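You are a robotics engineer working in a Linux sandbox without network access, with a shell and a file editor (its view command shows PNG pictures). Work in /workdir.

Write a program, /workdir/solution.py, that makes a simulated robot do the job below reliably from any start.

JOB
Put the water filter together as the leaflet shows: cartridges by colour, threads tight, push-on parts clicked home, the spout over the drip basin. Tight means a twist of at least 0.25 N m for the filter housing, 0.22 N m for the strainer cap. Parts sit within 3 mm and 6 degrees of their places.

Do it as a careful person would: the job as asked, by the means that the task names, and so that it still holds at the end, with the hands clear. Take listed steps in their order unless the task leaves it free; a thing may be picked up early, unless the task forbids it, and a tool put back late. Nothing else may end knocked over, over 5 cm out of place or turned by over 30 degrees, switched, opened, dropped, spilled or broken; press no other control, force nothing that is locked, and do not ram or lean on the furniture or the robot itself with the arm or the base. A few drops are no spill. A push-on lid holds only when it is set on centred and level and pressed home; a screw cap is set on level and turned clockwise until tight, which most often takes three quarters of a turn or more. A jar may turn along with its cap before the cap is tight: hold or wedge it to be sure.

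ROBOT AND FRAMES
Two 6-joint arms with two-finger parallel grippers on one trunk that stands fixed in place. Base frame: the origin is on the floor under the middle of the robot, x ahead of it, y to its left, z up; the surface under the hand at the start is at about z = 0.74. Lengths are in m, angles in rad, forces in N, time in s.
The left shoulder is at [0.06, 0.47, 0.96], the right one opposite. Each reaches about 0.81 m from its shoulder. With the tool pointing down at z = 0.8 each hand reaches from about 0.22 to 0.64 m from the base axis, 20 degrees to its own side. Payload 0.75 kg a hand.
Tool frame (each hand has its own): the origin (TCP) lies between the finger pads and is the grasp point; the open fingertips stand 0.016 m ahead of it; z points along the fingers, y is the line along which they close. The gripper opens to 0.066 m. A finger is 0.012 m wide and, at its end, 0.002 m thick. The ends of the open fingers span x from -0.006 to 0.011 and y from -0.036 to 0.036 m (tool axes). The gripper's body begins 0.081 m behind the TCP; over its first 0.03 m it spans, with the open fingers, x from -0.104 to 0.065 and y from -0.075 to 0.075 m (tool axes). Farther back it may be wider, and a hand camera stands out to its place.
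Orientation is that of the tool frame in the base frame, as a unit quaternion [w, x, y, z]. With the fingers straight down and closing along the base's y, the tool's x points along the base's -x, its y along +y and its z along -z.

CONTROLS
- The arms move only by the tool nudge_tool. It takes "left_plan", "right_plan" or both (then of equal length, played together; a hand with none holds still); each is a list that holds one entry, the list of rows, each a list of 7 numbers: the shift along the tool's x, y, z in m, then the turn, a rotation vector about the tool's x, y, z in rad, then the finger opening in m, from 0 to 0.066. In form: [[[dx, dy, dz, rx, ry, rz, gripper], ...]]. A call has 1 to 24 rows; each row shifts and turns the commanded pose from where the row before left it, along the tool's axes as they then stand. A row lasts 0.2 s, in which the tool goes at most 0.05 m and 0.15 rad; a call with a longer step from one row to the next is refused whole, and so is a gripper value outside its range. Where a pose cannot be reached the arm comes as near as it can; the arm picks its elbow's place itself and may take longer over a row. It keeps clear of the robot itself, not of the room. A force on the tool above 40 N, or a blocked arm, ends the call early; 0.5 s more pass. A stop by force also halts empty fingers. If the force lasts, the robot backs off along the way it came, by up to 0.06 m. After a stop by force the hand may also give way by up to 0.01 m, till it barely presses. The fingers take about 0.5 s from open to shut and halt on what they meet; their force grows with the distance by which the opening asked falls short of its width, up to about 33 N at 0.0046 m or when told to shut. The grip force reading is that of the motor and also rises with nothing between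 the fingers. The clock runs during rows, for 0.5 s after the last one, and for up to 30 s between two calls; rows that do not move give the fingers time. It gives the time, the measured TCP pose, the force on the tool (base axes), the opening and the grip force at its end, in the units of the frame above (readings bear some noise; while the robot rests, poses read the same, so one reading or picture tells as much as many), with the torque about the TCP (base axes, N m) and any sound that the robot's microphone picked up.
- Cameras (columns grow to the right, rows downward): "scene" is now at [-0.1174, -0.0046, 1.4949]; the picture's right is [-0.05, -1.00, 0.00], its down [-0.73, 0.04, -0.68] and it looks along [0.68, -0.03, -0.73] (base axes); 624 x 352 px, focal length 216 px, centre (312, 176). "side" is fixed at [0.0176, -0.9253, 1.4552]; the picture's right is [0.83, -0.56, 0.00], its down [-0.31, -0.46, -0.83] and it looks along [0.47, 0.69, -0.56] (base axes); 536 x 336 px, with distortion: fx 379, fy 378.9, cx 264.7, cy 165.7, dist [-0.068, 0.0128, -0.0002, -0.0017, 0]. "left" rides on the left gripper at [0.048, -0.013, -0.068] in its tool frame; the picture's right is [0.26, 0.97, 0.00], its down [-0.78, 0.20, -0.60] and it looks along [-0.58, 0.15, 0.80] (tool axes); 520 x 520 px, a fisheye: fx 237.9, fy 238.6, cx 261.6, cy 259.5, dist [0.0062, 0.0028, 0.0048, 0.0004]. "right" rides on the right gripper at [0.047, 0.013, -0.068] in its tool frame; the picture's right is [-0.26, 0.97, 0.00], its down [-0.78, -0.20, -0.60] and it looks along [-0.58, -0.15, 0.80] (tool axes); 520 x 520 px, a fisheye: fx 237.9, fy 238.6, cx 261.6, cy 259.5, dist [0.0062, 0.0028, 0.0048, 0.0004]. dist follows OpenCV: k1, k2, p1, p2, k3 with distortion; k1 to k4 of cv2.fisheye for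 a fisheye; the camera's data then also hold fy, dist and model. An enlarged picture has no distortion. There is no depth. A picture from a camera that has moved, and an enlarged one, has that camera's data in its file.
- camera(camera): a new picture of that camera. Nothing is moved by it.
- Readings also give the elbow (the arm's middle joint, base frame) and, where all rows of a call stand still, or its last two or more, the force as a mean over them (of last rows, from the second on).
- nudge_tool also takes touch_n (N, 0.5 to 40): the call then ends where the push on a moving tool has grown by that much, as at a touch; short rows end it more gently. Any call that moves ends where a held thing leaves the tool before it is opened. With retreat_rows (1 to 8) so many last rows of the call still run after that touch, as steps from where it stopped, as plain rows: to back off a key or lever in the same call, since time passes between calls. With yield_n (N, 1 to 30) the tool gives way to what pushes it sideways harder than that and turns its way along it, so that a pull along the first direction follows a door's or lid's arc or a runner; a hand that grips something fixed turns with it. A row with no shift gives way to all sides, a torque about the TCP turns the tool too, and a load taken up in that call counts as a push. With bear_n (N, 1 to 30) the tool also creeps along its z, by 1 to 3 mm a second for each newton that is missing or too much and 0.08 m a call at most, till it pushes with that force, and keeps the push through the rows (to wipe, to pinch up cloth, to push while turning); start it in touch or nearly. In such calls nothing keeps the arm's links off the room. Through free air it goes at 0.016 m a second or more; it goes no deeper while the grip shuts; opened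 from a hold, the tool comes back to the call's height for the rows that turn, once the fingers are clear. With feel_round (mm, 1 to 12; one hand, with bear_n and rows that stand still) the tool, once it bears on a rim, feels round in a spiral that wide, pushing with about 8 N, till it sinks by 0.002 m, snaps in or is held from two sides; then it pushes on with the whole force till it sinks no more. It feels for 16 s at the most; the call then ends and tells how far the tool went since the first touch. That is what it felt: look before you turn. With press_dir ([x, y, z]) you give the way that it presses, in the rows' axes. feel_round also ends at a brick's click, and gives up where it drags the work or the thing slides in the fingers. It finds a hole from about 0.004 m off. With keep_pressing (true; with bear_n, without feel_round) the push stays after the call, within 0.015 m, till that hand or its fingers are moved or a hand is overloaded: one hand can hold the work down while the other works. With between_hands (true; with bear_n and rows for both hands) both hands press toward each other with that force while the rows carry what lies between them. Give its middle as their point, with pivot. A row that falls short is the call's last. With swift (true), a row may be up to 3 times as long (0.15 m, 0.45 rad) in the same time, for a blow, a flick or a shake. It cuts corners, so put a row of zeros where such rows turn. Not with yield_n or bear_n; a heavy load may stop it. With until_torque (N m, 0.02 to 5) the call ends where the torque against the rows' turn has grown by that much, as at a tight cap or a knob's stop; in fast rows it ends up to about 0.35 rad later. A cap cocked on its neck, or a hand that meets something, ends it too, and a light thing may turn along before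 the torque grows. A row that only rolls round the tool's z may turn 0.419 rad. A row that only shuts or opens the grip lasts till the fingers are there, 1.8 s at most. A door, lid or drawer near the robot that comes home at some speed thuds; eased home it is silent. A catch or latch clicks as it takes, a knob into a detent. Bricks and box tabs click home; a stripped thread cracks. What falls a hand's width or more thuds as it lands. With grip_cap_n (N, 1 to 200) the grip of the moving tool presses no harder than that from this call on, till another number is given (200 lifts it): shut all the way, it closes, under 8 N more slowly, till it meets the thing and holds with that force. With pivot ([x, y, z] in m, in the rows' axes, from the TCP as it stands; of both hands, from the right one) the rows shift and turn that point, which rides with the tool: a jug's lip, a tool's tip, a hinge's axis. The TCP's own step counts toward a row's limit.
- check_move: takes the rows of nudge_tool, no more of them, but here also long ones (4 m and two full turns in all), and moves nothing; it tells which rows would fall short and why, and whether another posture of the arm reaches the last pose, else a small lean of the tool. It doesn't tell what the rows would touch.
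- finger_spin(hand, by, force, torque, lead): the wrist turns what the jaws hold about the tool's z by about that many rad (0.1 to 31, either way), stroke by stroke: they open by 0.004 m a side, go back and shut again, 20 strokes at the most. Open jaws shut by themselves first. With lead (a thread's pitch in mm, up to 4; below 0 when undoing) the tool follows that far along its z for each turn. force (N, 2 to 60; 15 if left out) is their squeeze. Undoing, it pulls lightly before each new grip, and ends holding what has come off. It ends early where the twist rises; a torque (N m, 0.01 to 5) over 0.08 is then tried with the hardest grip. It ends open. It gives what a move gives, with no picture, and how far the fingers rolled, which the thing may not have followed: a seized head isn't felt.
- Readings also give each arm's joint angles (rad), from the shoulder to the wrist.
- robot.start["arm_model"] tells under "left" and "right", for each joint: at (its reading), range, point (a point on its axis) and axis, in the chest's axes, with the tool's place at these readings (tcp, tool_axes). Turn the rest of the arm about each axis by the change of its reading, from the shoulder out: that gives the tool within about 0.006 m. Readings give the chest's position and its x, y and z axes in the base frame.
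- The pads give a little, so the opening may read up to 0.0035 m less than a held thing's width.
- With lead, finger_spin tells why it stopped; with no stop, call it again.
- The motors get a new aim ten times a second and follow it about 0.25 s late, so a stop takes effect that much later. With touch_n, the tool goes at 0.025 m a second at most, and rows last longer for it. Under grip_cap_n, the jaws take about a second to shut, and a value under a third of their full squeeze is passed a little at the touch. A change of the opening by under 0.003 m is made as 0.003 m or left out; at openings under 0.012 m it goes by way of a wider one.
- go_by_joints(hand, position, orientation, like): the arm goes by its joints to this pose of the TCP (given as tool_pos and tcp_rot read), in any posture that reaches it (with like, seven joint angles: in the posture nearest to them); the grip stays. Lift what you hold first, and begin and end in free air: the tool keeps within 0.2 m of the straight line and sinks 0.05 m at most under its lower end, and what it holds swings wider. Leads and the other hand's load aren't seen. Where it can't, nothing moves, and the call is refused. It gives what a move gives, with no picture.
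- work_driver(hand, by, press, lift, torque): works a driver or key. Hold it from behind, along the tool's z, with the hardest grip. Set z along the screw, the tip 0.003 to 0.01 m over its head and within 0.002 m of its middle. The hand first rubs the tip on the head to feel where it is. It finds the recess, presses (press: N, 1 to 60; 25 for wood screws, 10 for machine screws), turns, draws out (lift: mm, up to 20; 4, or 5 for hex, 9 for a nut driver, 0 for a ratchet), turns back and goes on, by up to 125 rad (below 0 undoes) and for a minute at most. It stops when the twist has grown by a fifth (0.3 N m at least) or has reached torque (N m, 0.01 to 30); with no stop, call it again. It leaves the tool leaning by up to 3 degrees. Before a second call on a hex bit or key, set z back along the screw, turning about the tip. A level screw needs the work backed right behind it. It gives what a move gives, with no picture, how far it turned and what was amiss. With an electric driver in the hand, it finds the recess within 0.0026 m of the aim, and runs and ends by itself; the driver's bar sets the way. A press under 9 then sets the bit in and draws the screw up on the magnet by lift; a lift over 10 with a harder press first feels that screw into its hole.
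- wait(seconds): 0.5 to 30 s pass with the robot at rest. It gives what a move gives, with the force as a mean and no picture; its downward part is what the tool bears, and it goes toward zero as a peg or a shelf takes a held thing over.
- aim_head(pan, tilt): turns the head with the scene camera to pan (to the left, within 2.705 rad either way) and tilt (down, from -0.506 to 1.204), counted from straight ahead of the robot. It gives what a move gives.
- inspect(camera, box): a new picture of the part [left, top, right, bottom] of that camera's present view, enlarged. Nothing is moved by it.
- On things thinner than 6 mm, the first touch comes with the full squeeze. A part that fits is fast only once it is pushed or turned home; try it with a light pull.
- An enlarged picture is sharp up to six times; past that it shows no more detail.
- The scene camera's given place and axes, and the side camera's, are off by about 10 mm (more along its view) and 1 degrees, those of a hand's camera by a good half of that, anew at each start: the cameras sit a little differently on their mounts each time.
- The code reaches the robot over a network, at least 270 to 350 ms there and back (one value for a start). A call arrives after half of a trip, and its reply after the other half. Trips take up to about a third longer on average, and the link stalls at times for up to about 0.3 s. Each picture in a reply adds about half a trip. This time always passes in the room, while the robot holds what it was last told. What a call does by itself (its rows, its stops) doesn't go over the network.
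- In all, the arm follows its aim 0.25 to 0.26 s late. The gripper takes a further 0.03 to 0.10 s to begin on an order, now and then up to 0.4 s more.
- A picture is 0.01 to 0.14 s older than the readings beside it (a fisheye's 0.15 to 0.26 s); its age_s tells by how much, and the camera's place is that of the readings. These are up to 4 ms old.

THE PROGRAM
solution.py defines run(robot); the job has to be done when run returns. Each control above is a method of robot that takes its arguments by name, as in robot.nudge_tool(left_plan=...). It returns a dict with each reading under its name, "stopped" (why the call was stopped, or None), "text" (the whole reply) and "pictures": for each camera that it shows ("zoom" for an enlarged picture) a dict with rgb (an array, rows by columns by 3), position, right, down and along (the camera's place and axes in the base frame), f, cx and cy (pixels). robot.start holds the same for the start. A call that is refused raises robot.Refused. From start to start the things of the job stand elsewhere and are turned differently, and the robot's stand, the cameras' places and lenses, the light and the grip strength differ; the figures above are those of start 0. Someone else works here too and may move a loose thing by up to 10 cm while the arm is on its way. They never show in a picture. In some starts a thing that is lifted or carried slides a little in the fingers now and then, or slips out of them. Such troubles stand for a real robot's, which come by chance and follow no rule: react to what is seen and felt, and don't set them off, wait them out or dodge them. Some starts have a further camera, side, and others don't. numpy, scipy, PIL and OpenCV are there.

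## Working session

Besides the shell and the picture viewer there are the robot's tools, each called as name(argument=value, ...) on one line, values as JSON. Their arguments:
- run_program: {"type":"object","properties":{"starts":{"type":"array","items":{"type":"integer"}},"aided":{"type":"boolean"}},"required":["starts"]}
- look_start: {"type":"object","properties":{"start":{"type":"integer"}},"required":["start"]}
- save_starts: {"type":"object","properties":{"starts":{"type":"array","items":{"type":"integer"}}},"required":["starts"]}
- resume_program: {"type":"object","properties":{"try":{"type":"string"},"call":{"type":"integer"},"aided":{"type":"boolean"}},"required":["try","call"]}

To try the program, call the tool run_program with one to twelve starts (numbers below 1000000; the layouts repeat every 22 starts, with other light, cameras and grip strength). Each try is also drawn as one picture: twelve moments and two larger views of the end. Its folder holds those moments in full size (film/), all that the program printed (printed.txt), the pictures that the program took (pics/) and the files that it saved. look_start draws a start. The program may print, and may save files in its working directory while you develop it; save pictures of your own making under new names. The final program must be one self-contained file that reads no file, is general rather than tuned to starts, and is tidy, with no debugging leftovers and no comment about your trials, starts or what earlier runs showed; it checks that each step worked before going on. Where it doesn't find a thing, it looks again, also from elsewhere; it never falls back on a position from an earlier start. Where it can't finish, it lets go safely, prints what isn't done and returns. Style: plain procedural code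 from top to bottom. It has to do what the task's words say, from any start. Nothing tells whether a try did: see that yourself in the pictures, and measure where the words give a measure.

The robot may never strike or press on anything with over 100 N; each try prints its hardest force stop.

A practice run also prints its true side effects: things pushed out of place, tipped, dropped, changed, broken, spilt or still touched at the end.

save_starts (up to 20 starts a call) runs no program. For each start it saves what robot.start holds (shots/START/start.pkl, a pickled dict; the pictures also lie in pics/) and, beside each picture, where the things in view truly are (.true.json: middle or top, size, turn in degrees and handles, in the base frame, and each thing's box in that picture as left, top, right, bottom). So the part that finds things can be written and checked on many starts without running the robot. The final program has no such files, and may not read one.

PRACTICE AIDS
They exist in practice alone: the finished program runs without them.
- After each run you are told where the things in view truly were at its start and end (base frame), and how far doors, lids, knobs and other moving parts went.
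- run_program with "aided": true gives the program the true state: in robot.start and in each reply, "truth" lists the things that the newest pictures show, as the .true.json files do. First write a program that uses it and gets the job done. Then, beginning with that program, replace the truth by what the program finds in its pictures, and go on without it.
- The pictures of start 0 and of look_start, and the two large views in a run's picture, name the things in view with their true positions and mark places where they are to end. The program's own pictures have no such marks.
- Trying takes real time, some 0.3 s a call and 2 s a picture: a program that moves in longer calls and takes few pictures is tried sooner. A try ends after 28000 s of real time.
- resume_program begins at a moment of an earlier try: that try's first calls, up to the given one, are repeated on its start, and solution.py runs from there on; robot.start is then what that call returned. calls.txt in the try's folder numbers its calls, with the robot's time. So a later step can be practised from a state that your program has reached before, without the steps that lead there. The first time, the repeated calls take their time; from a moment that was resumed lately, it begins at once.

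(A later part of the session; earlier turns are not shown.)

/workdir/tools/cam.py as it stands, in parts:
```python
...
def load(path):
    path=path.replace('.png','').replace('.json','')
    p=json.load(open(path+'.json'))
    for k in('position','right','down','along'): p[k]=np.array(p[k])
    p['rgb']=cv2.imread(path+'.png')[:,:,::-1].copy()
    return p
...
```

run_program(starts=[0,1,2,3,8], aided=true)

```text
start 0: the program crashed; ended at 191 s after 138 calls; force stops 0; side effects: none; picture: runs/013_start0/film.png
truly, at the start (base frame, m): seal ring middle [0.36, -0.266, 0.759], turned -89.0 degrees; sediment cartridge middle [0.466, 0.286, 0.784], turned -164.0 degrees; seal ring middle [0.362, -0.344, 0.759], turned -89.0 degrees; carbon cartridge middle [0.547, 0.435, 0.784], turned -25.0 degrees; seal ring middle [0.363, -0.422, 0.759], turned -89.0 degrees; membrane cartridge middle [0.427, 0.216, 0.784], turned 93.0 degrees; gauze strainer middle [0.359, -0.028, 0.756], turned 110.0 degrees; drip basin middle [0.522, -0.328, 0.75], turned 51.0 degrees; drip grid middle [0.55, -0.577, 0.75], turned -49.0 degrees; filter housing middle [0.668, 0.228, 0.769], turned 2.0 degrees; filter housing middle [0.801, 0.436, 0.769], turned 69.0 degrees; filter housing middle [0.375, 0.097, 0.769], turned -141.0 degrees; strainer cap middle [0.384, 0.298, 0.754], turned 160.0 degrees; inlet elbow middle [0.557, 0.224, 0.75], turned -24.0 degrees; tap knob middle [0.69, -0.135, 0.751], turned 136.0 degrees; swan-neck spout middle [0.672, -0.402, 0.835], turned -2.0 degrees
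truly, at the end (base frame, m): seal ring middle [0.278, -0.078, 0.742], turned -56.0 degrees; sediment cartridge middle [0.466, 0.286, 0.784], turned -164.0 degrees; seal ring middle [0.361, -0.344, 0.759], turned -89.0 degrees; carbon cartridge middle [0.547, 0.435, 0.784], turned -25.0 degrees; seal ring middle [0.363, -0.422, 0.759], turned -89.0 degrees; membrane cartridge middle [0.427, 0.216, 0.784], turned 93.0 degrees; gauze strainer middle [0.359, -0.028, 0.756], turned 110.0 degrees; drip basin middle [0.522, -0.328, 0.75], turned 51.0 degrees; drip grid middle [0.55, -0.577, 0.75], turned -49.0 degrees; filter housing middle [0.668, 0.228, 0.769], turned 2.0 degrees; filter housing middle [0.801, 0.436, 0.769], turned 69.0 degrees; filter housing middle [0.375, 0.097, 0.769], turned -141.0 degrees; strainer cap middle [0.384, 0.298, 0.754], turned 160.0 degrees; inlet elbow middle [0.557, 0.224, 0.75], turned -24.0 degrees; tap knob middle [0.69, -0.135, 0.751], turned 136.0 degrees; swan-neck spout middle [0.672, -0.402, 0.835], turned -2.0 degrees
Traceback (most recent call last):
  File "solution.py", line 1453, in run
    assign(c[0], ORDER[j]); do_part(robot, c[0]); checkpoint(robot, 'done')
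                            ~~~~~~~^^^^^^^^^^^^^
  File "solution.py", line 1429, in do_part
    seen = line_up(robot, hand, seat, h); say('   seen off', mm(seen[:3, 3] - seat[:3, 3])); tell(robot, 'hover', kind, held_pose(hand))
  File "solution.py", line 1237, in line_up
    see_grip(hand, views)
    ~~~~~~~~^^^^^^^^^^^^^
  File "solution.py", line 1163, in see_grip
    motion, share, _, _ = fits[fits[1][1] > 1.15 * fits[0][1] + 0.02]
                          ~~~~^^^^^^^^^^^^^^^^^^^^^^^^^^^^^^^^^^^^^^^
TypeError: list indices must be integers or slices, not numpy.bool

start 1: the program crashed; ended at 125 s after 55 calls; force stops 0; side effects: wf strainer is still touched; picture: runs/013_start1/film.png
truly, at the start (base frame, m): seal ring middle [0.459, -0.308, 0.759], turned -89.0 degrees; sediment cartridge middle [0.624, 0.27, 0.784], turned 176.0 degrees; seal ring middle [0.46, -0.386, 0.759], turned -89.0 degrees; carbon cartridge middle [0.519, 0.363, 0.784], turned 113.0 degrees; seal ring middle [0.461, -0.464, 0.759], turned -89.0 degrees; membrane cartridge middle [0.549, 0.167, 0.784], turned -169.0 degrees; gauze strainer middle [0.558, 0.26, 0.756], turned 71.0 degrees; drip basin middle [0.588, -0.352, 0.75], turned -87.0 degrees; drip grid middle [0.267, -0.248, 0.75], turned 167.0 degrees; filter housing middle [0.282, 0.119, 0.769], turned 99.0 degrees; filter housing middle [0.714, 0.446, 0.769], turned -141.0 degrees; filter housing middle [0.271, 0.303, 0.769], turned -76.0 degrees; strainer cap middle [0.309, -0.012, 0.754], turned -65.0 degrees; inlet elbow middle [0.677, 0.178, 0.75], turned 99.0 degrees; tap knob middle [0.57, -0.464, 0.751], turned 28.0 degrees; swan-neck spout middle [0.705, -0.397, 0.835], turned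 -15.0 degrees
truly, at the end (base frame, m): seal ring middle [0.459, -0.308, 0.759], turned -89.0 degrees; sediment cartridge middle [0.624, 0.27, 0.784], turned 176.0 degrees; seal ring middle [0.46, -0.386, 0.759], turned -89.0 degrees; carbon cartridge middle [0.519, 0.363, 0.784], turned 113.0 degrees; seal ring middle [0.461, -0.464, 0.759], turned -89.0 degrees; membrane cartridge middle [0.549, 0.167, 0.784], turned -169.0 degrees; gauze strainer middle [0.473, 0.004, 0.83], turned 51.0 degrees; drip basin middle [0.588, -0.352, 0.75], turned -87.0 degrees; drip grid middle [0.267, -0.248, 0.75], turned 167.0 degrees; filter housing middle [0.282, 0.119, 0.769], turned 99.0 degrees; filter housing middle [0.714, 0.446, 0.769], turned -141.0 degrees; filter housing middle [0.271, 0.303, 0.769], turned -76.0 degrees; strainer cap middle [0.309, -0.012, 0.754], turned -65.0 degrees; inlet elbow middle [0.677, 0.178, 0.75], turned 99.0 degrees; tap knob middle [0.57, -0.464, 0.751], turned 28.0 degrees; swan-neck spout middle [0.705, -0.397, 0.835], turned -15.0 degrees
Traceback (most recent call last):
  File "solution.py", line 1453, in run
    assign(c[0], ORDER[j]); do_part(robot, c[0]); checkpoint(robot, 'done')
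                            ~~~~~~~^^^^^^^^^^^^^
  File "solution.py", line 1429, in do_part
    seen = line_up(robot, hand, seat, h); say('   seen off', mm(seen[:3, 3] - seat[:3, 3])); tell(robot, 'hover', kind, held_pose(hand))
  File "solution.py", line 1237, in line_up
    see_grip(hand, views)
    ~~~~~~~~^^^^^^^^^^^^^
  File "solution.py", line 1163, in see_grip
    motion, share, _, _ = fits[fits[1][1] > 1.15 * fits[0][1] + 0.02]
                          ~~~~^^^^^^^^^^^^^^^^^^^^^^^^^^^^^^^^^^^^^^^
TypeError: list indices must be integers or slices, not numpy.bool

start 2: the program crashed; ended at 128 s after 59 calls; force stops 0; side effects: wf seal0 is still touched; picture: runs/013_start2/film.png
truly, at the start (base frame, m): seal ring middle [0.466, -0.36, 0.759], turned -83.0 degrees; sediment cartridge middle [0.461, 0.169, 0.784], turned -165.0 degrees; seal ring middle [0.475, -0.438, 0.759], turned -83.0 degrees; carbon cartridge middle [0.615, 0.352, 0.784], turned -97.0 degrees; seal ring middle [0.484, -0.515, 0.759], turned -83.0 degrees; membrane cartridge middle [0.625, 0.15, 0.784], turned -110.0 degrees; gauze strainer middle [0.471, 0.23, 0.756], turned -125.0 degrees; drip basin middle [0.601, -0.4, 0.75], turned -106.0 degrees; drip grid middle [0.48, -0.678, 0.75], turned 153.0 degrees; filter housing middle [0.751, 0.396, 0.769], turned 178.0 degrees; filter housing middle [0.299, 0.174, 0.769], turned -35.0 degrees; filter housing middle [0.727, 0.275, 0.769], turned -53.0 degrees; strainer cap middle [0.39, 0.044, 0.754], turned 128.0 degrees; inlet elbow middle [0.719, 0.178, 0.75], turned 98.0 degrees; tap knob middle [0.32, -0.372, 0.751], turned 108.0 degrees; swan-neck spout middle [0.698, -0.408, 0.835], turned -2.0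 degrees
truly, at the end (base frame, m): seal ring middle [0.561, -0.069, 0.815], turned -15.0 degrees; sediment cartridge middle [0.461, 0.169, 0.784], turned -165.0 degrees; seal ring middle [0.475, -0.438, 0.759], turned -83.0 degrees; carbon cartridge middle [0.615, 0.352, 0.784], turned -97.0 degrees; seal ring middle [0.484, -0.515, 0.759], turned -83.0 degrees; membrane cartridge middle [0.625, 0.15, 0.784], turned -110.0 degrees; gauze strainer middle [0.471, 0.23, 0.756], turned -125.0 degrees; drip basin middle [0.601, -0.4, 0.75], turned -106.0 degrees; drip grid middle [0.48, -0.678, 0.75], turned 153.0 degrees; filter housing middle [0.751, 0.396, 0.769], turned 178.0 degrees; filter housing middle [0.299, 0.174, 0.769], turned -35.0 degrees; filter housing middle [0.727, 0.275, 0.769], turned -53.0 degrees; strainer cap middle [0.39, 0.044, 0.754], turned 128.0 degrees; inlet elbow middle [0.719, 0.178, 0.75], turned 98.0 degrees; tap knob middle [0.32, -0.372, 0.751], turned 108.0 degrees; swan-neck spout middle [0.698, -0.408, 0.835], turned -2.0 degrees
Traceback (most recent call last):
  File "solution.py", line 1453, in run
    assign(c[0], ORDER[j]); do_part(robot, c[0]); checkpoint(robot, 'done')
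                            ~~~~~~~^^^^^^^^^^^^^
  File "solution.py", line 1429, in do_part
    seen = line_up(robot, hand, seat, h); say('   seen off', mm(seen[:3, 3] - seat[:3, 3])); tell(robot, 'hover', kind, held_pose(hand))
  File "solution.py", line 1237, in line_up
    see_grip(hand, views)
    ~~~~~~~~^^^^^^^^^^^^^
  File "solution.py", line 1163, in see_grip
    motion, share, _, _ = fits[fits[1][1] > 1.15 * fits[0][1] + 0.02]
                          ~~~~^^^^^^^^^^^^^^^^^^^^^^^^^^^^^^^^^^^^^^^
TypeError: list indices must be integers or slices, not numpy.bool

start 3: the program crashed; ended at 127 s after 57 calls; force stops 0; side effects: wf basin is still touched; picture: runs/013_start3/film.png
truly, at the start (base frame, m): seal ring middle [0.411, -0.27, 0.759], turned -76.0 degrees; sediment cartridge middle [0.55, 0.274, 0.784], turned 157.0 degrees; seal ring middle [0.43, -0.346, 0.759], turned -76.0 degrees; carbon cartridge middle [0.625, 0.35, 0.784], turned -113.0 degrees; seal ring middle [0.448, -0.422, 0.759], turned -76.0 degrees; membrane cartridge middle [0.439, 0.263, 0.784], turned -28.0 degrees; gauze strainer middle [0.516, 0.335, 0.756], turned -102.0 degrees; drip basin middle [0.593, -0.346, 0.75], turned -97.0 degrees; drip grid middle [0.592, -0.249, 0.75], turned -71.0 degrees; filter housing middle [0.334, 0.231, 0.769], turned -104.0 degrees; filter housing middle [0.489, 0.454, 0.769], turned -82.0 degrees; filter housing middle [0.396, 0.402, 0.769], turned -107.0 degrees; strainer cap middle [0.389, -0.059, 0.754], turned 96.0 degrees; inlet elbow middle [0.685, 0.413, 0.75], turned -56.0 degrees; tap knob middle [0.734, -0.447, 0.751], turned 155.0 degrees; swan-neck spout middle [0.689, -0.336, 0.835], turned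 9.0 degrees
truly, at the end (base frame, m): seal ring middle [0.411, -0.27, 0.759], turned -76.0 degrees; sediment cartridge middle [0.55, 0.274, 0.784], turned 157.0 degrees; seal ring middle [0.43, -0.346, 0.759], turned -76.0 degrees; carbon cartridge middle [0.625, 0.35, 0.784], turned -113.0 degrees; seal ring middle [0.448, -0.422, 0.759], turned -76.0 degrees; membrane cartridge middle [0.439, 0.263, 0.784], turned -28.0 degrees; gauze strainer middle [0.516, 0.335, 0.756], turned -102.0 degrees; drip basin middle [0.489, -0.15, 0.799], turned -180.0 degrees; drip grid middle [0.592, -0.249, 0.75], turned -71.0 degrees; filter housing middle [0.334, 0.231, 0.769], turned -104.0 degrees; filter housing middle [0.489, 0.454, 0.769], turned -82.0 degrees; filter housing middle [0.396, 0.402, 0.769], turned -107.0 degrees; strainer cap middle [0.389, -0.059, 0.754], turned 96.0 degrees; inlet elbow middle [0.685, 0.413, 0.75], turned -56.0 degrees; tap knob middle [0.734, -0.447, 0.751], turned 155.0 degrees; swan-neck spout middle [0.689, -0.336, 0.835], turned 9.0 degrees
Traceback (most recent call last):
  File "solution.py", line 1453, in run
    assign(c[0], ORDER[j]); do_part(robot, c[0]); checkpoint(robot, 'done')
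                            ~~~~~~~^^^^^^^^^^^^^
  File "solution.py", line 1429, in do_part
    seen = line_up(robot, hand, seat, h); say('   seen off', mm(seen[:3, 3] - seat[:3, 3])); tell(robot, 'hover', kind, held_pose(hand))
  File "solution.py", line 1237, in line_up
    see_grip(hand, views)
    ~~~~~~~~^^^^^^^^^^^^^
  File "solution.py", line 1163, in see_grip
    motion, share, _, _ = fits[fits[1][1] > 1.15 * fits[0][1] + 0.02]
                          ~~~~^^^^^^^^^^^^^^^^^^^^^^^^^^^^^^^^^^^^^^^
TypeError: list indices must be integers or slices, not numpy.bool

start 8: the program crashed; ended at 141 s after 56 calls; force stops 0; side effects: wf elbow is still touched; picture: runs/013_start8/film.png
truly, at the start (base frame, m): seal ring middle [0.438, -0.31, 0.759], turned -114.0 degrees; sediment cartridge middle [0.574, 0.299, 0.784], turned -91.0 degrees; seal ring middle [0.406, -0.381, 0.759], turned -114.0 degrees; carbon cartridge middle [0.463, 0.459, 0.784], turned 112.0 degrees; seal ring middle [0.374, -0.452, 0.759], turned -114.0 degrees; membrane cartridge middle [0.575, 0.241, 0.784], turned 107.0 degrees; gauze strainer middle [0.336, 0.219, 0.756], turned -169.0 degrees; drip basin middle [0.556, -0.279, 0.75], turned -82.0 degrees; drip grid middle [0.755, -0.499, 0.75], turned 84.0 degrees; filter housing middle [0.667, 0.164, 0.769], turned 89.0 degrees; filter housing middle [0.653, 0.478, 0.769], turned 127.0 degrees; filter housing middle [0.557, 0.404, 0.769], turned -61.0 degrees; strainer cap middle [0.505, 0.235, 0.754], turned 78.0 degrees; inlet elbow middle [0.394, 0.331, 0.75], turned -79.0 degrees; tap knob middle [0.292, -0.059, 0.751], turned -2.0 degrees; swan-neck spout middle [0.67, -0.359, 0.835], turned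 4.0 degrees
truly, at the end (base frame, m): seal ring middle [0.438, -0.31, 0.759], turned -114.0 degrees; sediment cartridge middle [0.574, 0.299, 0.784], turned -91.0 degrees; seal ring middle [0.406, -0.381, 0.759], turned -114.0 degrees; carbon cartridge middle [0.463, 0.459, 0.784], turned 112.0 degrees; seal ring middle [0.374, -0.452, 0.759], turned -114.0 degrees; membrane cartridge middle [0.575, 0.241, 0.784], turned 107.0 degrees; gauze strainer middle [0.336, 0.219, 0.756], turned -169.0 degrees; drip basin middle [0.556, -0.279, 0.75], turned -82.0 degrees; drip grid middle [0.755, -0.499, 0.75], turned 84.0 degrees; filter housing middle [0.667, 0.164, 0.769], turned 89.0 degrees; filter housing middle [0.653, 0.478, 0.769], turned 127.0 degrees; filter housing middle [0.557, 0.404, 0.769], turned -61.0 degrees; strainer cap middle [0.505, 0.235, 0.754], turned 78.0 degrees; inlet elbow middle [0.362, 0.127, 0.795], turned -24.0 degrees; tap knob middle [0.292, -0.059, 0.751], turned -2.0 degrees; swan-neck spout middle [0.67, -0.359, 0.835], turned 4.0 degrees
Traceback (most recent call last):
  File "solution.py", line 1453, in run
    assign(c[0], ORDER[j]); do_part(robot, c[0]); checkpoint(robot, 'done')
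                            ~~~~~~~^^^^^^^^^^^^^
  File "solution.py", line 1418, in do_part
    if kind != 'ring': see_grip(hand, [look(robot, hand)])
                       ~~~~~~~~^^^^^^^^^^^^^^^^^^^^^^^^^^^
  File "solution.py", line 1163, in see_grip
    motion, share, _, _ = fits[fits[1][1] > 1.15 * fits[0][1] + 0.02]
                          ~~~~^^^^^^^^^^^^^^^^^^^^^^^^^^^^^^^^^^^^^^^
TypeError: list indices must be integers or slices, not numpy.bool
```

```bash
cd /workdir && grep -A14 "checkpoint 45" runs/013_start0/log.txt | cut -c1-260; ls runs/013_start0; python3 - <<'E'
import pickle
S=pickle.load(open('/workdir/shots/0/start.pkl','rb')); print(S.keys()); print({k:(v if k!='rgb' else v.shape) for k,v in S['pictures']['left'].items()})
E
grep -E "ring|lifted|down" runs/013_start0/log.txt | cut -c1-200
```

```text
== checkpoint 45 calibrated clock 103.2
right hand would fall short: row 3 (row 3: the arm would meet the robot's body; short by 0.256 m and 0.0 rad; no clear posture reaches the last pose from here)
lean 0 az 0 wrist z 0.84:  y-0.35 r3 robot's body 0.206  y-0.25 r3 robot's body 0.207  y-0.15 r3 robot's body 0.206  y-0.05 r3 robot's body 0.208  y0.03 r2 he shoulder) -0.033
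lean 0 az 0 wrist z 0.93:  y-0.35 r3 robot's body 0.244  y-0.25 r3 robot's body 0.244  y-0.15 r3 robot's body 0.241  y-0.05 r3 robot's body 0.243  y0.03 r3 robot's body 0.243
lean 0 az 0 wrist z 1.05:  y-0.35 r3 robot's body 0.188  y-0.25 r3 robot's body 0.187  y-0.15 r3 robot's body 0.185  y-0.05 r3 robot's body 0.186  y0.03 r3 robot's body 0.187
lean 0 az 0 wrist z 1.18:  y-0.35 free  y-0.25 free  y-0.15 free  y-0.05 free  y0.03 r2 is stretched -0.045
lean 45 az 0 wrist z 0.84:  y-0.35 r3 he shoulder) 0.305  y-0.25 r3 robot's body 0.194  y-0.15 r3 robot's body 0.201  y-0.05 r3 robot's body 0.206  y0.03 r2 he shoulder) -0.033
lean 45 az 0 wrist z 0.93:  y-0.35 r3 he shoulder) 0.153  y-0.25 r3 robot's body 0.139  y-0.15 r3 robot's body 0.143  y-0.05 r3 robot's body 0.141  y0.03 r3 robot's body 0.142
lean 45 az 0 wrist z 1.05:  y-0.35 r3 robot's body 0.039  y-0.25 free  y-0.15 free  y-0.05 free  y0.03 free
lean 45 az 0 wrist z 1.18:  y-0.35 free  y-0.25 free  y-0.15 free  y-0.05 free  y0.03 r2 is stretched -0.043
lean 45 az -40 wrist z 0.84:  y-0.35 r3 he shoulder) 0.291  y-0.25 r3 robot's body 0.204  y-0.15 r3 robot's body 0.203  y-0.05 r3 robot's body 0.204  y0.03 r2 he shoulder) -0.033
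lean 45 az -40 wrist z 0.93:  y-0.35 r3 robot's body 0.169  y-0.25 r3 robot's body 0.166  y-0.15 r3 robot's body 0.166  y-0.05 r3 robot's body 0.168  y0.03 r3 robot's body 0.169
lean 45 az -40 wrist z 1.05:  y-0.35 r3 robot's body 0.118  y-0.25 r3 robot's body -0.027  y-0.15 free  y-0.05 free  y0.03 free
lean 45 az -40 wrist z 1.18:  y-0.35 r3 robot's body 0.037  y-0.25 free  y-0.15 free  y-0.05 free  y0.03 r2 is stretched -0.045
ring right width 0.058 lean 0 via [ 0.27  -0.09   0.742]
calls.pkl
calls.txt
ck_45.pkl
film
film.png
fits.pkl
log.txt
pics
printed.txt
solution.py
dict_keys(['stopped', 'text', 'clock', 'left_tool_pos', 'left_tcp_rot', 'left_ft_force', 'left_torque', 'left_finger_gap', 'left_grasp_force', 'left_joint angles', 'left_elbow', 'right_tool_pos', 'right_tcp_rot', 'right_ft_force', 'right_torque', 'right_finger_gap', 'right_grasp_force', 'right_joint angles', 'right_elbow', 'chest position', 'chest axes', 'head pan, tilt', 'pictures', 'arm_model'])
{'position': array([0.265 , 0.1567, 1.1275]), 'right': array([-0.255 ,  0.9668,  0.0207]), 'down': array([0.7838, 0.1941, 0.5899]), 'along': array([ 0.5663,  0.1666, -0.8071]), 'f': 237.9, 'cx': 261.6, 'cy': 259.5, 'fy': 238.6, 'dist': array([0.0062, 0.0028, 0.0048, 0.0004]), 'model': 'fisheye', 'age_s': 0.171, 'rgb': (520, 520, 3)}
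ring right width 0.058 lean 0 via [ 0.27  -0.09   0.742]
   lifted     est [-200.6 -249.2   24.6] [-0.2  0.3] true [-199.6 -247.7   24. ] tilt 0 yaw -88 diff [-1.1 -1.5  0.6]
   lifted     [115] at [-200.6 -249.2   24.6] [-0.2  0.3] gap 29.8 F [-0.8 -1.2 -5. ] M [-0.02 -0.09  0.06]
   down       [118] at [-278.1  -63.   -32.3] [-0.  0.] gap 29.8 F [ 0.6 -0.4  9.6] M [-0.24  0.02 -0.13]
   set down   est [-287.3  -60.   -31.7] [-0.   0.3] true [-284.2  -59.   -32. ] tilt 0 yaw -56 diff [-3.  -0.9  0.3]
ring left width 0.058 lean 23 via None
   lifted     est [-281.8  -59.8    9.3] [-0.4  0.3] true [-279.2  -59.   -32. ] tilt 0 yaw -56 diff [-2.5 -0.8 41.3]
   lifted     [135] at [-281.8  -59.8    9.3] [-0.4  0.3] gap 37.4 F [ 3.6 -4.7 -4.5] M [ 0.03  0.01 -0.07]
```

```bash
cd /workdir; ls; wc -l src/*.py exp/*.py tools/*.py
```

```text
exp
pics
runs
shots
solution.py
src
start0
tools
view
   104 src/a_geometry.py
   109 src/b_solids.py
   112 src/c_things.py
   140 src/d_pictures.py
   276 src/e_arm.py
    76 src/f_find.py
   211 src/g_plan.py
    93 src/h_survey.py
    91 src/i_handling.py
    54 src/j_mounting.py
    92 exp/devlog.py
    29 exp/e1.py
    19 exp/e2.py
    64 exp/e3.py
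    88 exp/e4.py
    63 exp/lib0.py
    32 exp/survey.py
    14 tools/armerr.py
    35 tools/armfit.py
    30 tools/basefit.py
    26 tools/basefit2.py
     3 tools/build.py
    27 tools/bundle.py
    13 tools/calls.py
    11 tools/cam.py
    26 tools/dev.py
     1 tools/fake.py
    35 tools/fingerfit.py
    17 tools/fr.py
    15 tools/handgrid.py
    14 tools/mont.py
    38 tools/partfit.py
    27 tools/plantest.py
     8 tools/plot.py
    19 tools/refine.py
    15 tools/refine1.py
     7 tools/refine2.py
    14 tools/showfit.py
    50 tools/spoutfit.py
    19 tools/stiff.py
    21 tools/truthparts.py
    14 tools/truthtab.py
  2152 total
```

```bash
cd /workdir; cat src/a_geometry.py src/b_solids.py src/c_things.py
```

```text
import functools
import itertools

import cv2
import numpy as np
from scipy.ndimage import distance_transform_edt
from scipy.optimize import least_squares
from scipy.spatial.transform import Rotation

# ---------------------------------------------------------------- poses

DEG = np.pi / 180
UP = np.array([0.0, 0.0, 1.0])


def turn(vector):
    return cv2.Rodrigues(np.asarray(vector, float))[0]


def turn_vector(R):
    return Rotation.from_matrix(R).as_rotvec()


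def rot(axis, angle):
    R = np.zeros(np.shape(angle) + (3, 3))
    i, j = (axis + 1) % 3, (axis + 2) % 3
    R[..., axis, axis] = 1
    R[..., i, i] = R[..., j, j] = np.cos(angle)
    R[..., j, i], R[..., i, j] = np.sin(angle), -np.sin(angle)
    return R


def rot_x(angle):
    return rot(0, angle)


def rot_y(angle):
    return rot(1, angle)


def rot_z(angle):
    return rot(2, angle)


def pose(p=(0, 0, 0), R=np.eye(3)):
    T = np.zeros(np.broadcast_shapes(np.shape(p)[:-1], R.shape[:-2]) + (4, 4))
    T[..., :3, :3], T[..., :3, 3], T[..., 3, 3] = R, p, 1
    return T


def inv(T):
    return np.linalg.inv(T)


def apply(T, points):
    """Points carried by a pose, or by each of a stack of poses."""
    return np.asarray(points, float) @ np.swapaxes(T[..., :3, :3], -1, -2) + (T[:3, 3] if T.ndim == 2 else T[:, None, :3, 3])


def shifted(T, by):
    return pose(by) @ T


def turned_about(centre, R):
    """The motion that turns the room by R about a point."""
    return pose(centre - R @ centre, R)


def unit(v):
    return v / np.maximum(np.linalg.norm(v, axis=-1, keepdims=True), 1e-12)


def wrap(angle, period=2 * np.pi):
    return (angle + period / 2) % period - period / 2


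def heading(v):
    return np.arctan2(v[..., 1], v[..., 0])


def angle_between(a, b):
    return np.arccos(np.clip(unit(a) @ unit(b), -1, 1))


def turn_onto(a, b):
    """The shortest turn that takes direction a to direction b."""
    return turn(unit(np.cross(a, b)) * angle_between(a, b))


def twist(u, centre):
    """The motion that shifts by u[:3] and turns by the rotation vector u[3:] about centre."""
    return shifted(turned_about(centre, turn(u[3:])), u[:3])


def difference(goal, T):
    """The shift and the turn that take pose T to the goal."""
    return np.append(goal[:3, 3] - T[:3, 3], turn_vector(goal[:3, :3] @ T[:3, :3].T))


def levelled(T):
    """The pose with its z axis set straight up."""
    return pose(T[:3, 3], turn_onto(T[:3, 2], UP) @ T[:3, :3])


# ---------------------------------------------------------------- solids


def cyl(radius, z0, z1, colour, at=(0, 0), hole=0.0, frame=None, top=None):
    """A cylinder or, with another radius at its top, a cone."""
    T, top = pose([at[0], at[1], (z0 + z1) / 2]), radius if top is None else top
    return dict(round=True, T=T if frame is None else frame @ T, hole=hole, colour=colour, shaded=False,
                flare=np.full(2, (top - radius) / (z1 - z0)), half=np.array([radius + top, radius + top, z1 - z0]) / 2)


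def capped(radius, z0, z1, bevel, colour, at=(0, 0), hole=0.0, frame=None):
    """A cylinder with a bevel round its top."""
    return [cyl(radius, z0, z1 - bevel, colour, at, hole, frame), cyl(radius, z1 - bevel, z1, colour, at, 0, frame, radius - bevel)]


def box(hx, hy, z0, z1, colour, at=(0, 0), hole=0.0, frame=None, flare=(0, 0)):
    """A box whose half widths, hx and hy at mid height, grow by flare for each metre along z."""
    return dict(cyl(hx, z0, z1, colour, at, hole, frame), round=False, flare=np.array(flare, float), shaded=not any(flare),
                half=np.array([hx, hy, (z1 - z0) / 2]))


def bulk(solid):
    """The radius of a ball that holds a solid."""
    return np.linalg.norm(solid["half"]) * (1 + abs(solid["flare"]).sum() * (not solid["round"]))


def moved(T, solids):
    return [dict(s, T=T @ s["T"]) for s in solids]


def span(o, d, half, solid):
    """Where rays enter and leave an endless round or square bar along z, which may taper."""
    if solid["round"]:
        radius, growth = half[0] + solid["flare"][0] * o[2], solid["flare"][0] * d[:, 2]
        a = d[:, 0] ** 2 + d[:, 1] ** 2 - growth ** 2 + 1e-12
        b = (d[:, :2] @ o[:2] - radius * growth) / a
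        disc = b * b - (o[:2] @ o[:2] - radius ** 2) / a
        root = np.sign(a) * np.sqrt(np.maximum(disc, 0))
        enter, leave = np.where((a < 0) & (growth < 0), -np.inf, -b - root), np.where((a < 0) & (growth > 0), np.inf, -b + root)
        return np.where(disc > 0, enter, np.inf), np.where(disc > 0, leave, -np.inf)
    normals = np.column_stack([[1, -1, 0, 0], [0, 0, 1, -1], -np.repeat(solid["flare"], 2)])
    outward = normals @ d.T
    t = (np.repeat(half[:2], 2) - normals @ o)[:, None] / outward
    return np.where(outward < 0, t, -np.inf).max(0), np.where(outward > 0, t, np.inf).min(0)


def cast(solids, eye, rays):
    """For each ray the distance to the first solid, its index (-1 for none) and how level its face lies."""
    depth, index, level = np.full(len(rays), np.inf), np.full(len(rays), -1), np.ones(len(rays))
    for i, s in enumerate(solids):
        R, towards = s["T"][:3, :3], s["T"][:3, 3] - eye
        near = np.flatnonzero((rays @ towards) ** 2 >= towards @ towards - bulk(s) ** 2)
        if not len(near):
            continue
        o, d = -towards @ R, rays[near] @ R + 1e-12
        za, zb = (-s["half"][2] - o[2]) / d[:, 2], (s["half"][2] - o[2]) / d[:, 2]
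        cap = np.minimum(za, zb)
        enter, leave = span(o, d, s["half"], s)
        enter, leave = np.maximum(enter, cap), np.minimum(leave, np.maximum(za, zb))
        if s["hole"]:
            h0, h1 = span(o, d, np.full(2, s["hole"]), s)
            enter = np.where((h0 < enter) & (enter < h1), h1, enter)
        hit = (enter < leave) & (enter > 0) & (enter < depth[near])
        depth[near[hit]], index[near[hit]] = enter[hit], i
        level[near[hit]] = np.where(enter[hit] == cap[hit], abs(R[2, 2]), 0.6 * np.hypot(R[2, 0], R[2, 1])) if s["shaded"] else 1
    return depth, index, level


def outline(solids, eye):
    """Points along the edges and the silhouettes of solids: place, tangent, length stood for and owner."""
    ring = (np.arange(48) + 0.5) * 2 * np.pi / 48
    radial = np.stack([np.cos(ring), np.sin(ring), 0 * ring], 1)
    along = (np.arange(14)[:, None] + 0.5) / 7 - 1
    out = []
    for i, s in enumerate(solids):
        half, pieces = s["half"], []
        sizes = [half] + ([np.array([s["hole"], s["hole"], half[2]])] if s["hole"] else [])
        if s["round"]:
            for size in sizes:
                for z in (-half[2], half[2]):
                    pieces.append((radial * (size[0] + s["flare"][0] * z) + UP * z, np.cross(UP, radial), size[0] * 2 * np.pi / 48))
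            o = apply(inv(s["T"]), eye)
            for side in () if s["flare"].any() else (-1, 1):
                a = heading(o) + side * np.arccos(min(1, half[0] / max(np.hypot(o[0], o[1]), 1e-9)))
                pieces.append((half[0] * rot_z(a)[:, 0] + along * half[2] * UP, UP, half[2] / 7))
        else:
            for size in sizes:
                for k, axis in enumerate(np.eye(3)):
                    for a, b in ((1, 1), (1, -1), (-1, 1), (-1, -1)):
                        line = np.roll([0, a, b], k) + along * axis
                        line = line * (size + line[:, 2:] * size[2] * np.append(s["flare"], 0))
                        pieces.append((line, unit(line[1] - line[0]), size[k] / 7))
        for points, tangent, length in pieces:
            n = len(points)
            out.append((apply(s["T"], points), np.broadcast_to(tangent, (n, 3)) @ s["T"][:3, :3].T,
                        np.full(n, length), np.full(n, i)))
    return [np.concatenate(column) for column in zip(*out)]


def distance_to(solids, points):
    """How far points lie outside the nearest of the solids, whose holes count as filled."""
    nearest = np.full(points.shape[:-1], np.inf)
    for s in solids:
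        p = abs((points - s["T"][:3, 3]) @ s["T"][:3, :3])
        over = np.stack([np.hypot(p[..., 0], p[..., 1]), p[..., 2]], -1) - s["half"][1:] if s["round"] else p - s["half"]
        nearest = np.minimum(nearest, np.linalg.norm(np.maximum(over, 0), axis=-1) + np.minimum(over.max(-1), 0))
    return nearest


# ---------------------------------------------------------------- the things of the job

COLOURS = dict(unknown=(np.nan,) * 3, chrome=(np.nan,) * 3, table=(76, 52, 34), wood=(128, 92, 50), white=(168, 164, 159),
               grey=(76, 77, 80), black=(26, 26, 26), orange=(160, 72, 20), blue=(24, 58, 125), red=(120, 22, 18),
               gauze=(48, 38, 32), clear=(72, 86, 92), carbon=(42, 42, 42), slotted=(85, 86, 88), finger=(26, 25, 25))

TABLE_TOP = 0.74
PLATE_TOP = 0.774
TABLE = [box(0.4, 0.85, 0.70, TABLE_TOP - 0.002, "table", (0.6, 0))]

# The base's own frame lies on its plate under the middle neck, x away from the robot and y to the left.
NECKS = [(0, 0.0855), (0, 0), (0, -0.0855)]
INLET, WELL, STEM, OUTLET, FRAME = (-0.0865, 0.1057), (-0.0865, 0.0252), (-0.0865, -0.0855), (0.0177, -0.1811), (-0.0699, -0.1814)
BASE = [box(0.0792, 0.1783, TABLE_TOP - PLATE_TOP, 0, "white", (-0.0353, -0.0467)),
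        cyl(0.0045, 0, 0.0153, "grey", INLET), cyl(0.0124, 0, 0.0216, "grey", WELL, 0.0088),
        cyl(0.0035, 0, 0.0128, "chrome", STEM), cyl(0.0065, 0, 0.0187, "chrome", OUTLET),
        box(0.0334, 0.0334, 0, 0.0035, "grey", FRAME, 0.0299)]
for neck, colour in zip(NECKS, ("orange", "black", "blue")):
    BASE += [cyl(0.0359, 0, 0.0002, colour, neck, 0.0309), cyl(0.0232, 0, 0.0135, "grey", neck),
             cyl(0.0058, 0.0135, 0.0331, colour, neck)]
BASE = [dict(solid, shaded=True) for solid in BASE]

PORT = pose([0, 0, 0.009], rot_y(np.pi / 2))
SHAPES = dict(
    ring=[cyl(0.029, -0.002, 0.002, "black", hole=0.0243)],
    housing=[cyl(0.029, -0.065, -0.051, "white", hole=0.0241), cyl(0.0278, -0.051, 0.04, "clear", hole=0.0241),
             *capped(0.0285, 0.04, 0.045, 0.002, "white"), *capped(0.0188, 0.045, 0.065, 0.0013, "white")],
    gauze=[*capped(0.008, 0.006, 0.0165, 0.0008, "red"), cyl(0.0079, -0.0165, 0.006, "gauze")],
    cap=capped(0.0171, -0.014, 0.014, 0.0018, "grey"),
    knob=capped(0.0156, -0.011, 0.0113, 0.003, "blue"),
    elbow=[cyl(0.011, -0.018, 0, "white", hole=0.005), *capped(0.0095, 0, 0.018, 0.002, "white"),
           cyl(0.008, 0, 0.0176, "white", frame=PORT), cyl(0.0064, 0.0176, 0.0206, "blue", frame=PORT)],
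    basin=[box(0.029, 0.029, -0.01, 0.01, "grey", hole=0.0261), box(0.028, 0.028, -0.01, 0.001, "grey", hole=0.022),
           box(0.028, 0.028, -0.01, -0.007, "grey")],
    grid=[box(0.025, 0.025, -0.0105, -0.0075, "slotted"), *capped(0.006, -0.0075, 0.0105, 0.0015, "chrome")]
    + [box(0.001, 0.009, -0.0075, -0.0074, "black", (x, 0), frame=pose(R=rot_z(k * np.pi / 2))) for k in range(4) for x in (0.012, 0.017, 0.022)])
NECK_LINE = np.array([(0, 0, 0.03), (0, 0, 0.128), (0.0097, 0, 0.1484), (0.0305, 0, 0.157), (0.0683, 0, 0.157),
                      (0.0808, 0, 0.1505), (0.0868, 0, 0.137), (0.0868, 0, 0.113)])
SHAPES["spout"] = [cyl(0.0125, 0, 0.028, "chrome", hole=0.006), cyl(0.0125, 0.028, 0.031, "chrome", top=0.0095)] + [
    cyl(0.005, 0, np.linalg.norm(b - a), "chrome", frame=pose(a, rot_y(heading((b - a)[[2, 0]])))) for a, b in zip(NECK_LINE, NECK_LINE[1:])]
for name, ends, middle in (("sediment", "orange", "white"), ("carbon", "black", "carbon"), ("membrane", "blue", "white")):
    SHAPES[name] = [cyl(0.018, -0.044, -0.022, ends), cyl(0.0176, -0.022, 0.0286, middle), *capped(0.018, 0.0286, 0.044, 0.0018, ends)]

# The stands that the rings and the spout come on, in frames on the table under the middle ring and under the spout.
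RING_PITCH, RING_HEIGHT, BLOCK_HEIGHT = 0.078, 0.019, 0.016
BOARD = [box(0.0416, 0.117, 0, 0.005, "wood")] + [box(0.036, 0.006, 0.005, 0.017, "wood", (0, k * RING_PITCH)) for k in (-1, 0, 1)]
BLOCK = [box(0.0687, 0.0362, 0, BLOCK_HEIGHT, "wood", (0.033, 0))]

# The leaflet's order: each part with its place on the base, its height there, its turn and the way it has to sink to get there.
ORDER = ([("ring", neck, 0.002, 0, 0.033) for neck in NECKS]
         + [(kind, neck, 0.0585, 0, 0.019) for kind, neck in zip(("sediment", "carbon", "membrane"), NECKS)]
         + [("housing", NECKS[k], 0.069, 0, 0.099) for k in (1, 0, 2)]
         + [("gauze", WELL, 0.0185, 0, 0.02), ("cap", WELL, 0.027, 0, 0.022), ("knob", STEM, 0.011, 0, 0.013),
            ("elbow", INLET, 0.018, 90, 0.0153), ("basin", FRAME, 0.01, 0, 0.0035), ("grid", FRAME, 0.0215, 0, 0.009),
            ("spout", OUTLET, 0, 180, 0.0187)])

# ---------------------------------------------------------------- the hand

FINGER_X, FINGER_END, WIDE_OPEN = 0.0033, 0.016, 0.066
DOWNWARD = np.diag([-1.0, 1.0, -1.0])


def fingertips(gap):
    return [box(0.0096, 0.0002, 0, 0.028, "finger", flare=(0.318, 0),
                frame=pose([FINGER_X, side * gap / 2, FINGER_END], rot_x(np.pi + side * 0.08))) for side in (1, -1)]


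def fingers(gap):
    """What the fingers hide from the hand's camera."""
    return fingertips(gap) + [box(0.022, 0.0105, 0.018, 0.09, "unknown", flare=(0.32, 0.24),
                                  frame=pose([FINGER_X, side * gap / 2, FINGER_END], rot_x(np.pi + side * 0.27)))
                              for side in (1, -1)]


def hand_balls(gap):
    """Balls (x, y, z, radius) that stand for the hand in the tool's frame: the fingers first, then the rest."""
    finger = [(0.0145, 0.004, 0.0015), (0.009, 0.005, 0.0025), (0.002, 0.006, 0.0037), (-0.007, 0.007, 0.0052),
              (-0.018, 0.009, 0.007), (-0.031, 0.011, 0.01), (-0.046, 0.012, 0.014), (-0.064, 0.012, 0.015)]
    balls = [(FINGER_X + a * x, b * (gap / 2 + r), z, r) for z, x, r in finger for a in (-1, 1) for b in (-1, 1)]
    balls += [(x, y, -0.09, 0.016) for x in (-0.01, 0.01) for y in (-0.062, -0.03, 0, 0.03, 0.062)]
    balls += [(0.053, y, -0.081, 0.013) for y in (-0.013, 0.013)] + [(-0.08, y, -0.117, 0.026) for y in (-0.01, 0.01)]
    balls += [(-0.045, 0, -0.11, 0.025), (0, 0, -0.125, 0.04), (0, 0, -0.165, 0.036), (0, 0, -0.2, 0.04)]
    return np.array(balls)


def grip_lines(kind):
    """Where a part can be gripped: middle, closing direction, width, how far along the fingers, and if fit for mounting."""
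    x, y, z = np.eye(3)
    if kind == "ring":
        return [(0 * z, y, 0.058, 0.0135, True)]
    if kind == "housing":
        return [(0.0565 * z, y, 0.038, 0.008, True), (0.022 * z, y, 0.055, 0.003, False), (0 * z, y, 0.055, 0.003, False)]
    if kind == "gauze":
        return [(0.011 * z, y, 0.016, 0.0115, True)]
    if kind == "cap":
        return [(0.004 * z, y, 0.035, 0.007, True)]
    if kind == "knob":
        return [(0.003 * z, y, 0.032, 0.009, True)]
    if kind == "basin":
        return [(0.003 * z, y, 0.058, 0.011, True)]
    if kind == "grid":
        return [(0.004 * z, rot_z(a * DEG) @ y, 0.012, 0.011, True) for a in range(0, 90, 15)]
    if kind == "elbow":
        return [(0.009 * z + 0.0055 * x, x, 0.030, 0.011, True), (0 * z, z, 0.035, 0.011, False), (0.008 * z, y, 0.019, 0.011, True)]
    if kind == "spout":
        return [(h * z, rot_z(a * DEG) @ y, w, 0.005, True) for h, w in ((0.018, 0.025), (0.05, 0.01), (0.085, 0.01)) for a in range(0, 180, 10)]
    return [(0.031 * z, y, 0.036, 0.003, True), (0.01 * z, y, 0.035, 0.003, True)]


def spins(kind):
    """The turns about its own axis that leave a part looking the same."""
    return np.arange(0, 360, dict(basin=90, grid=90, elbow=360, spout=360).get(kind, 10)) * DEG
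```

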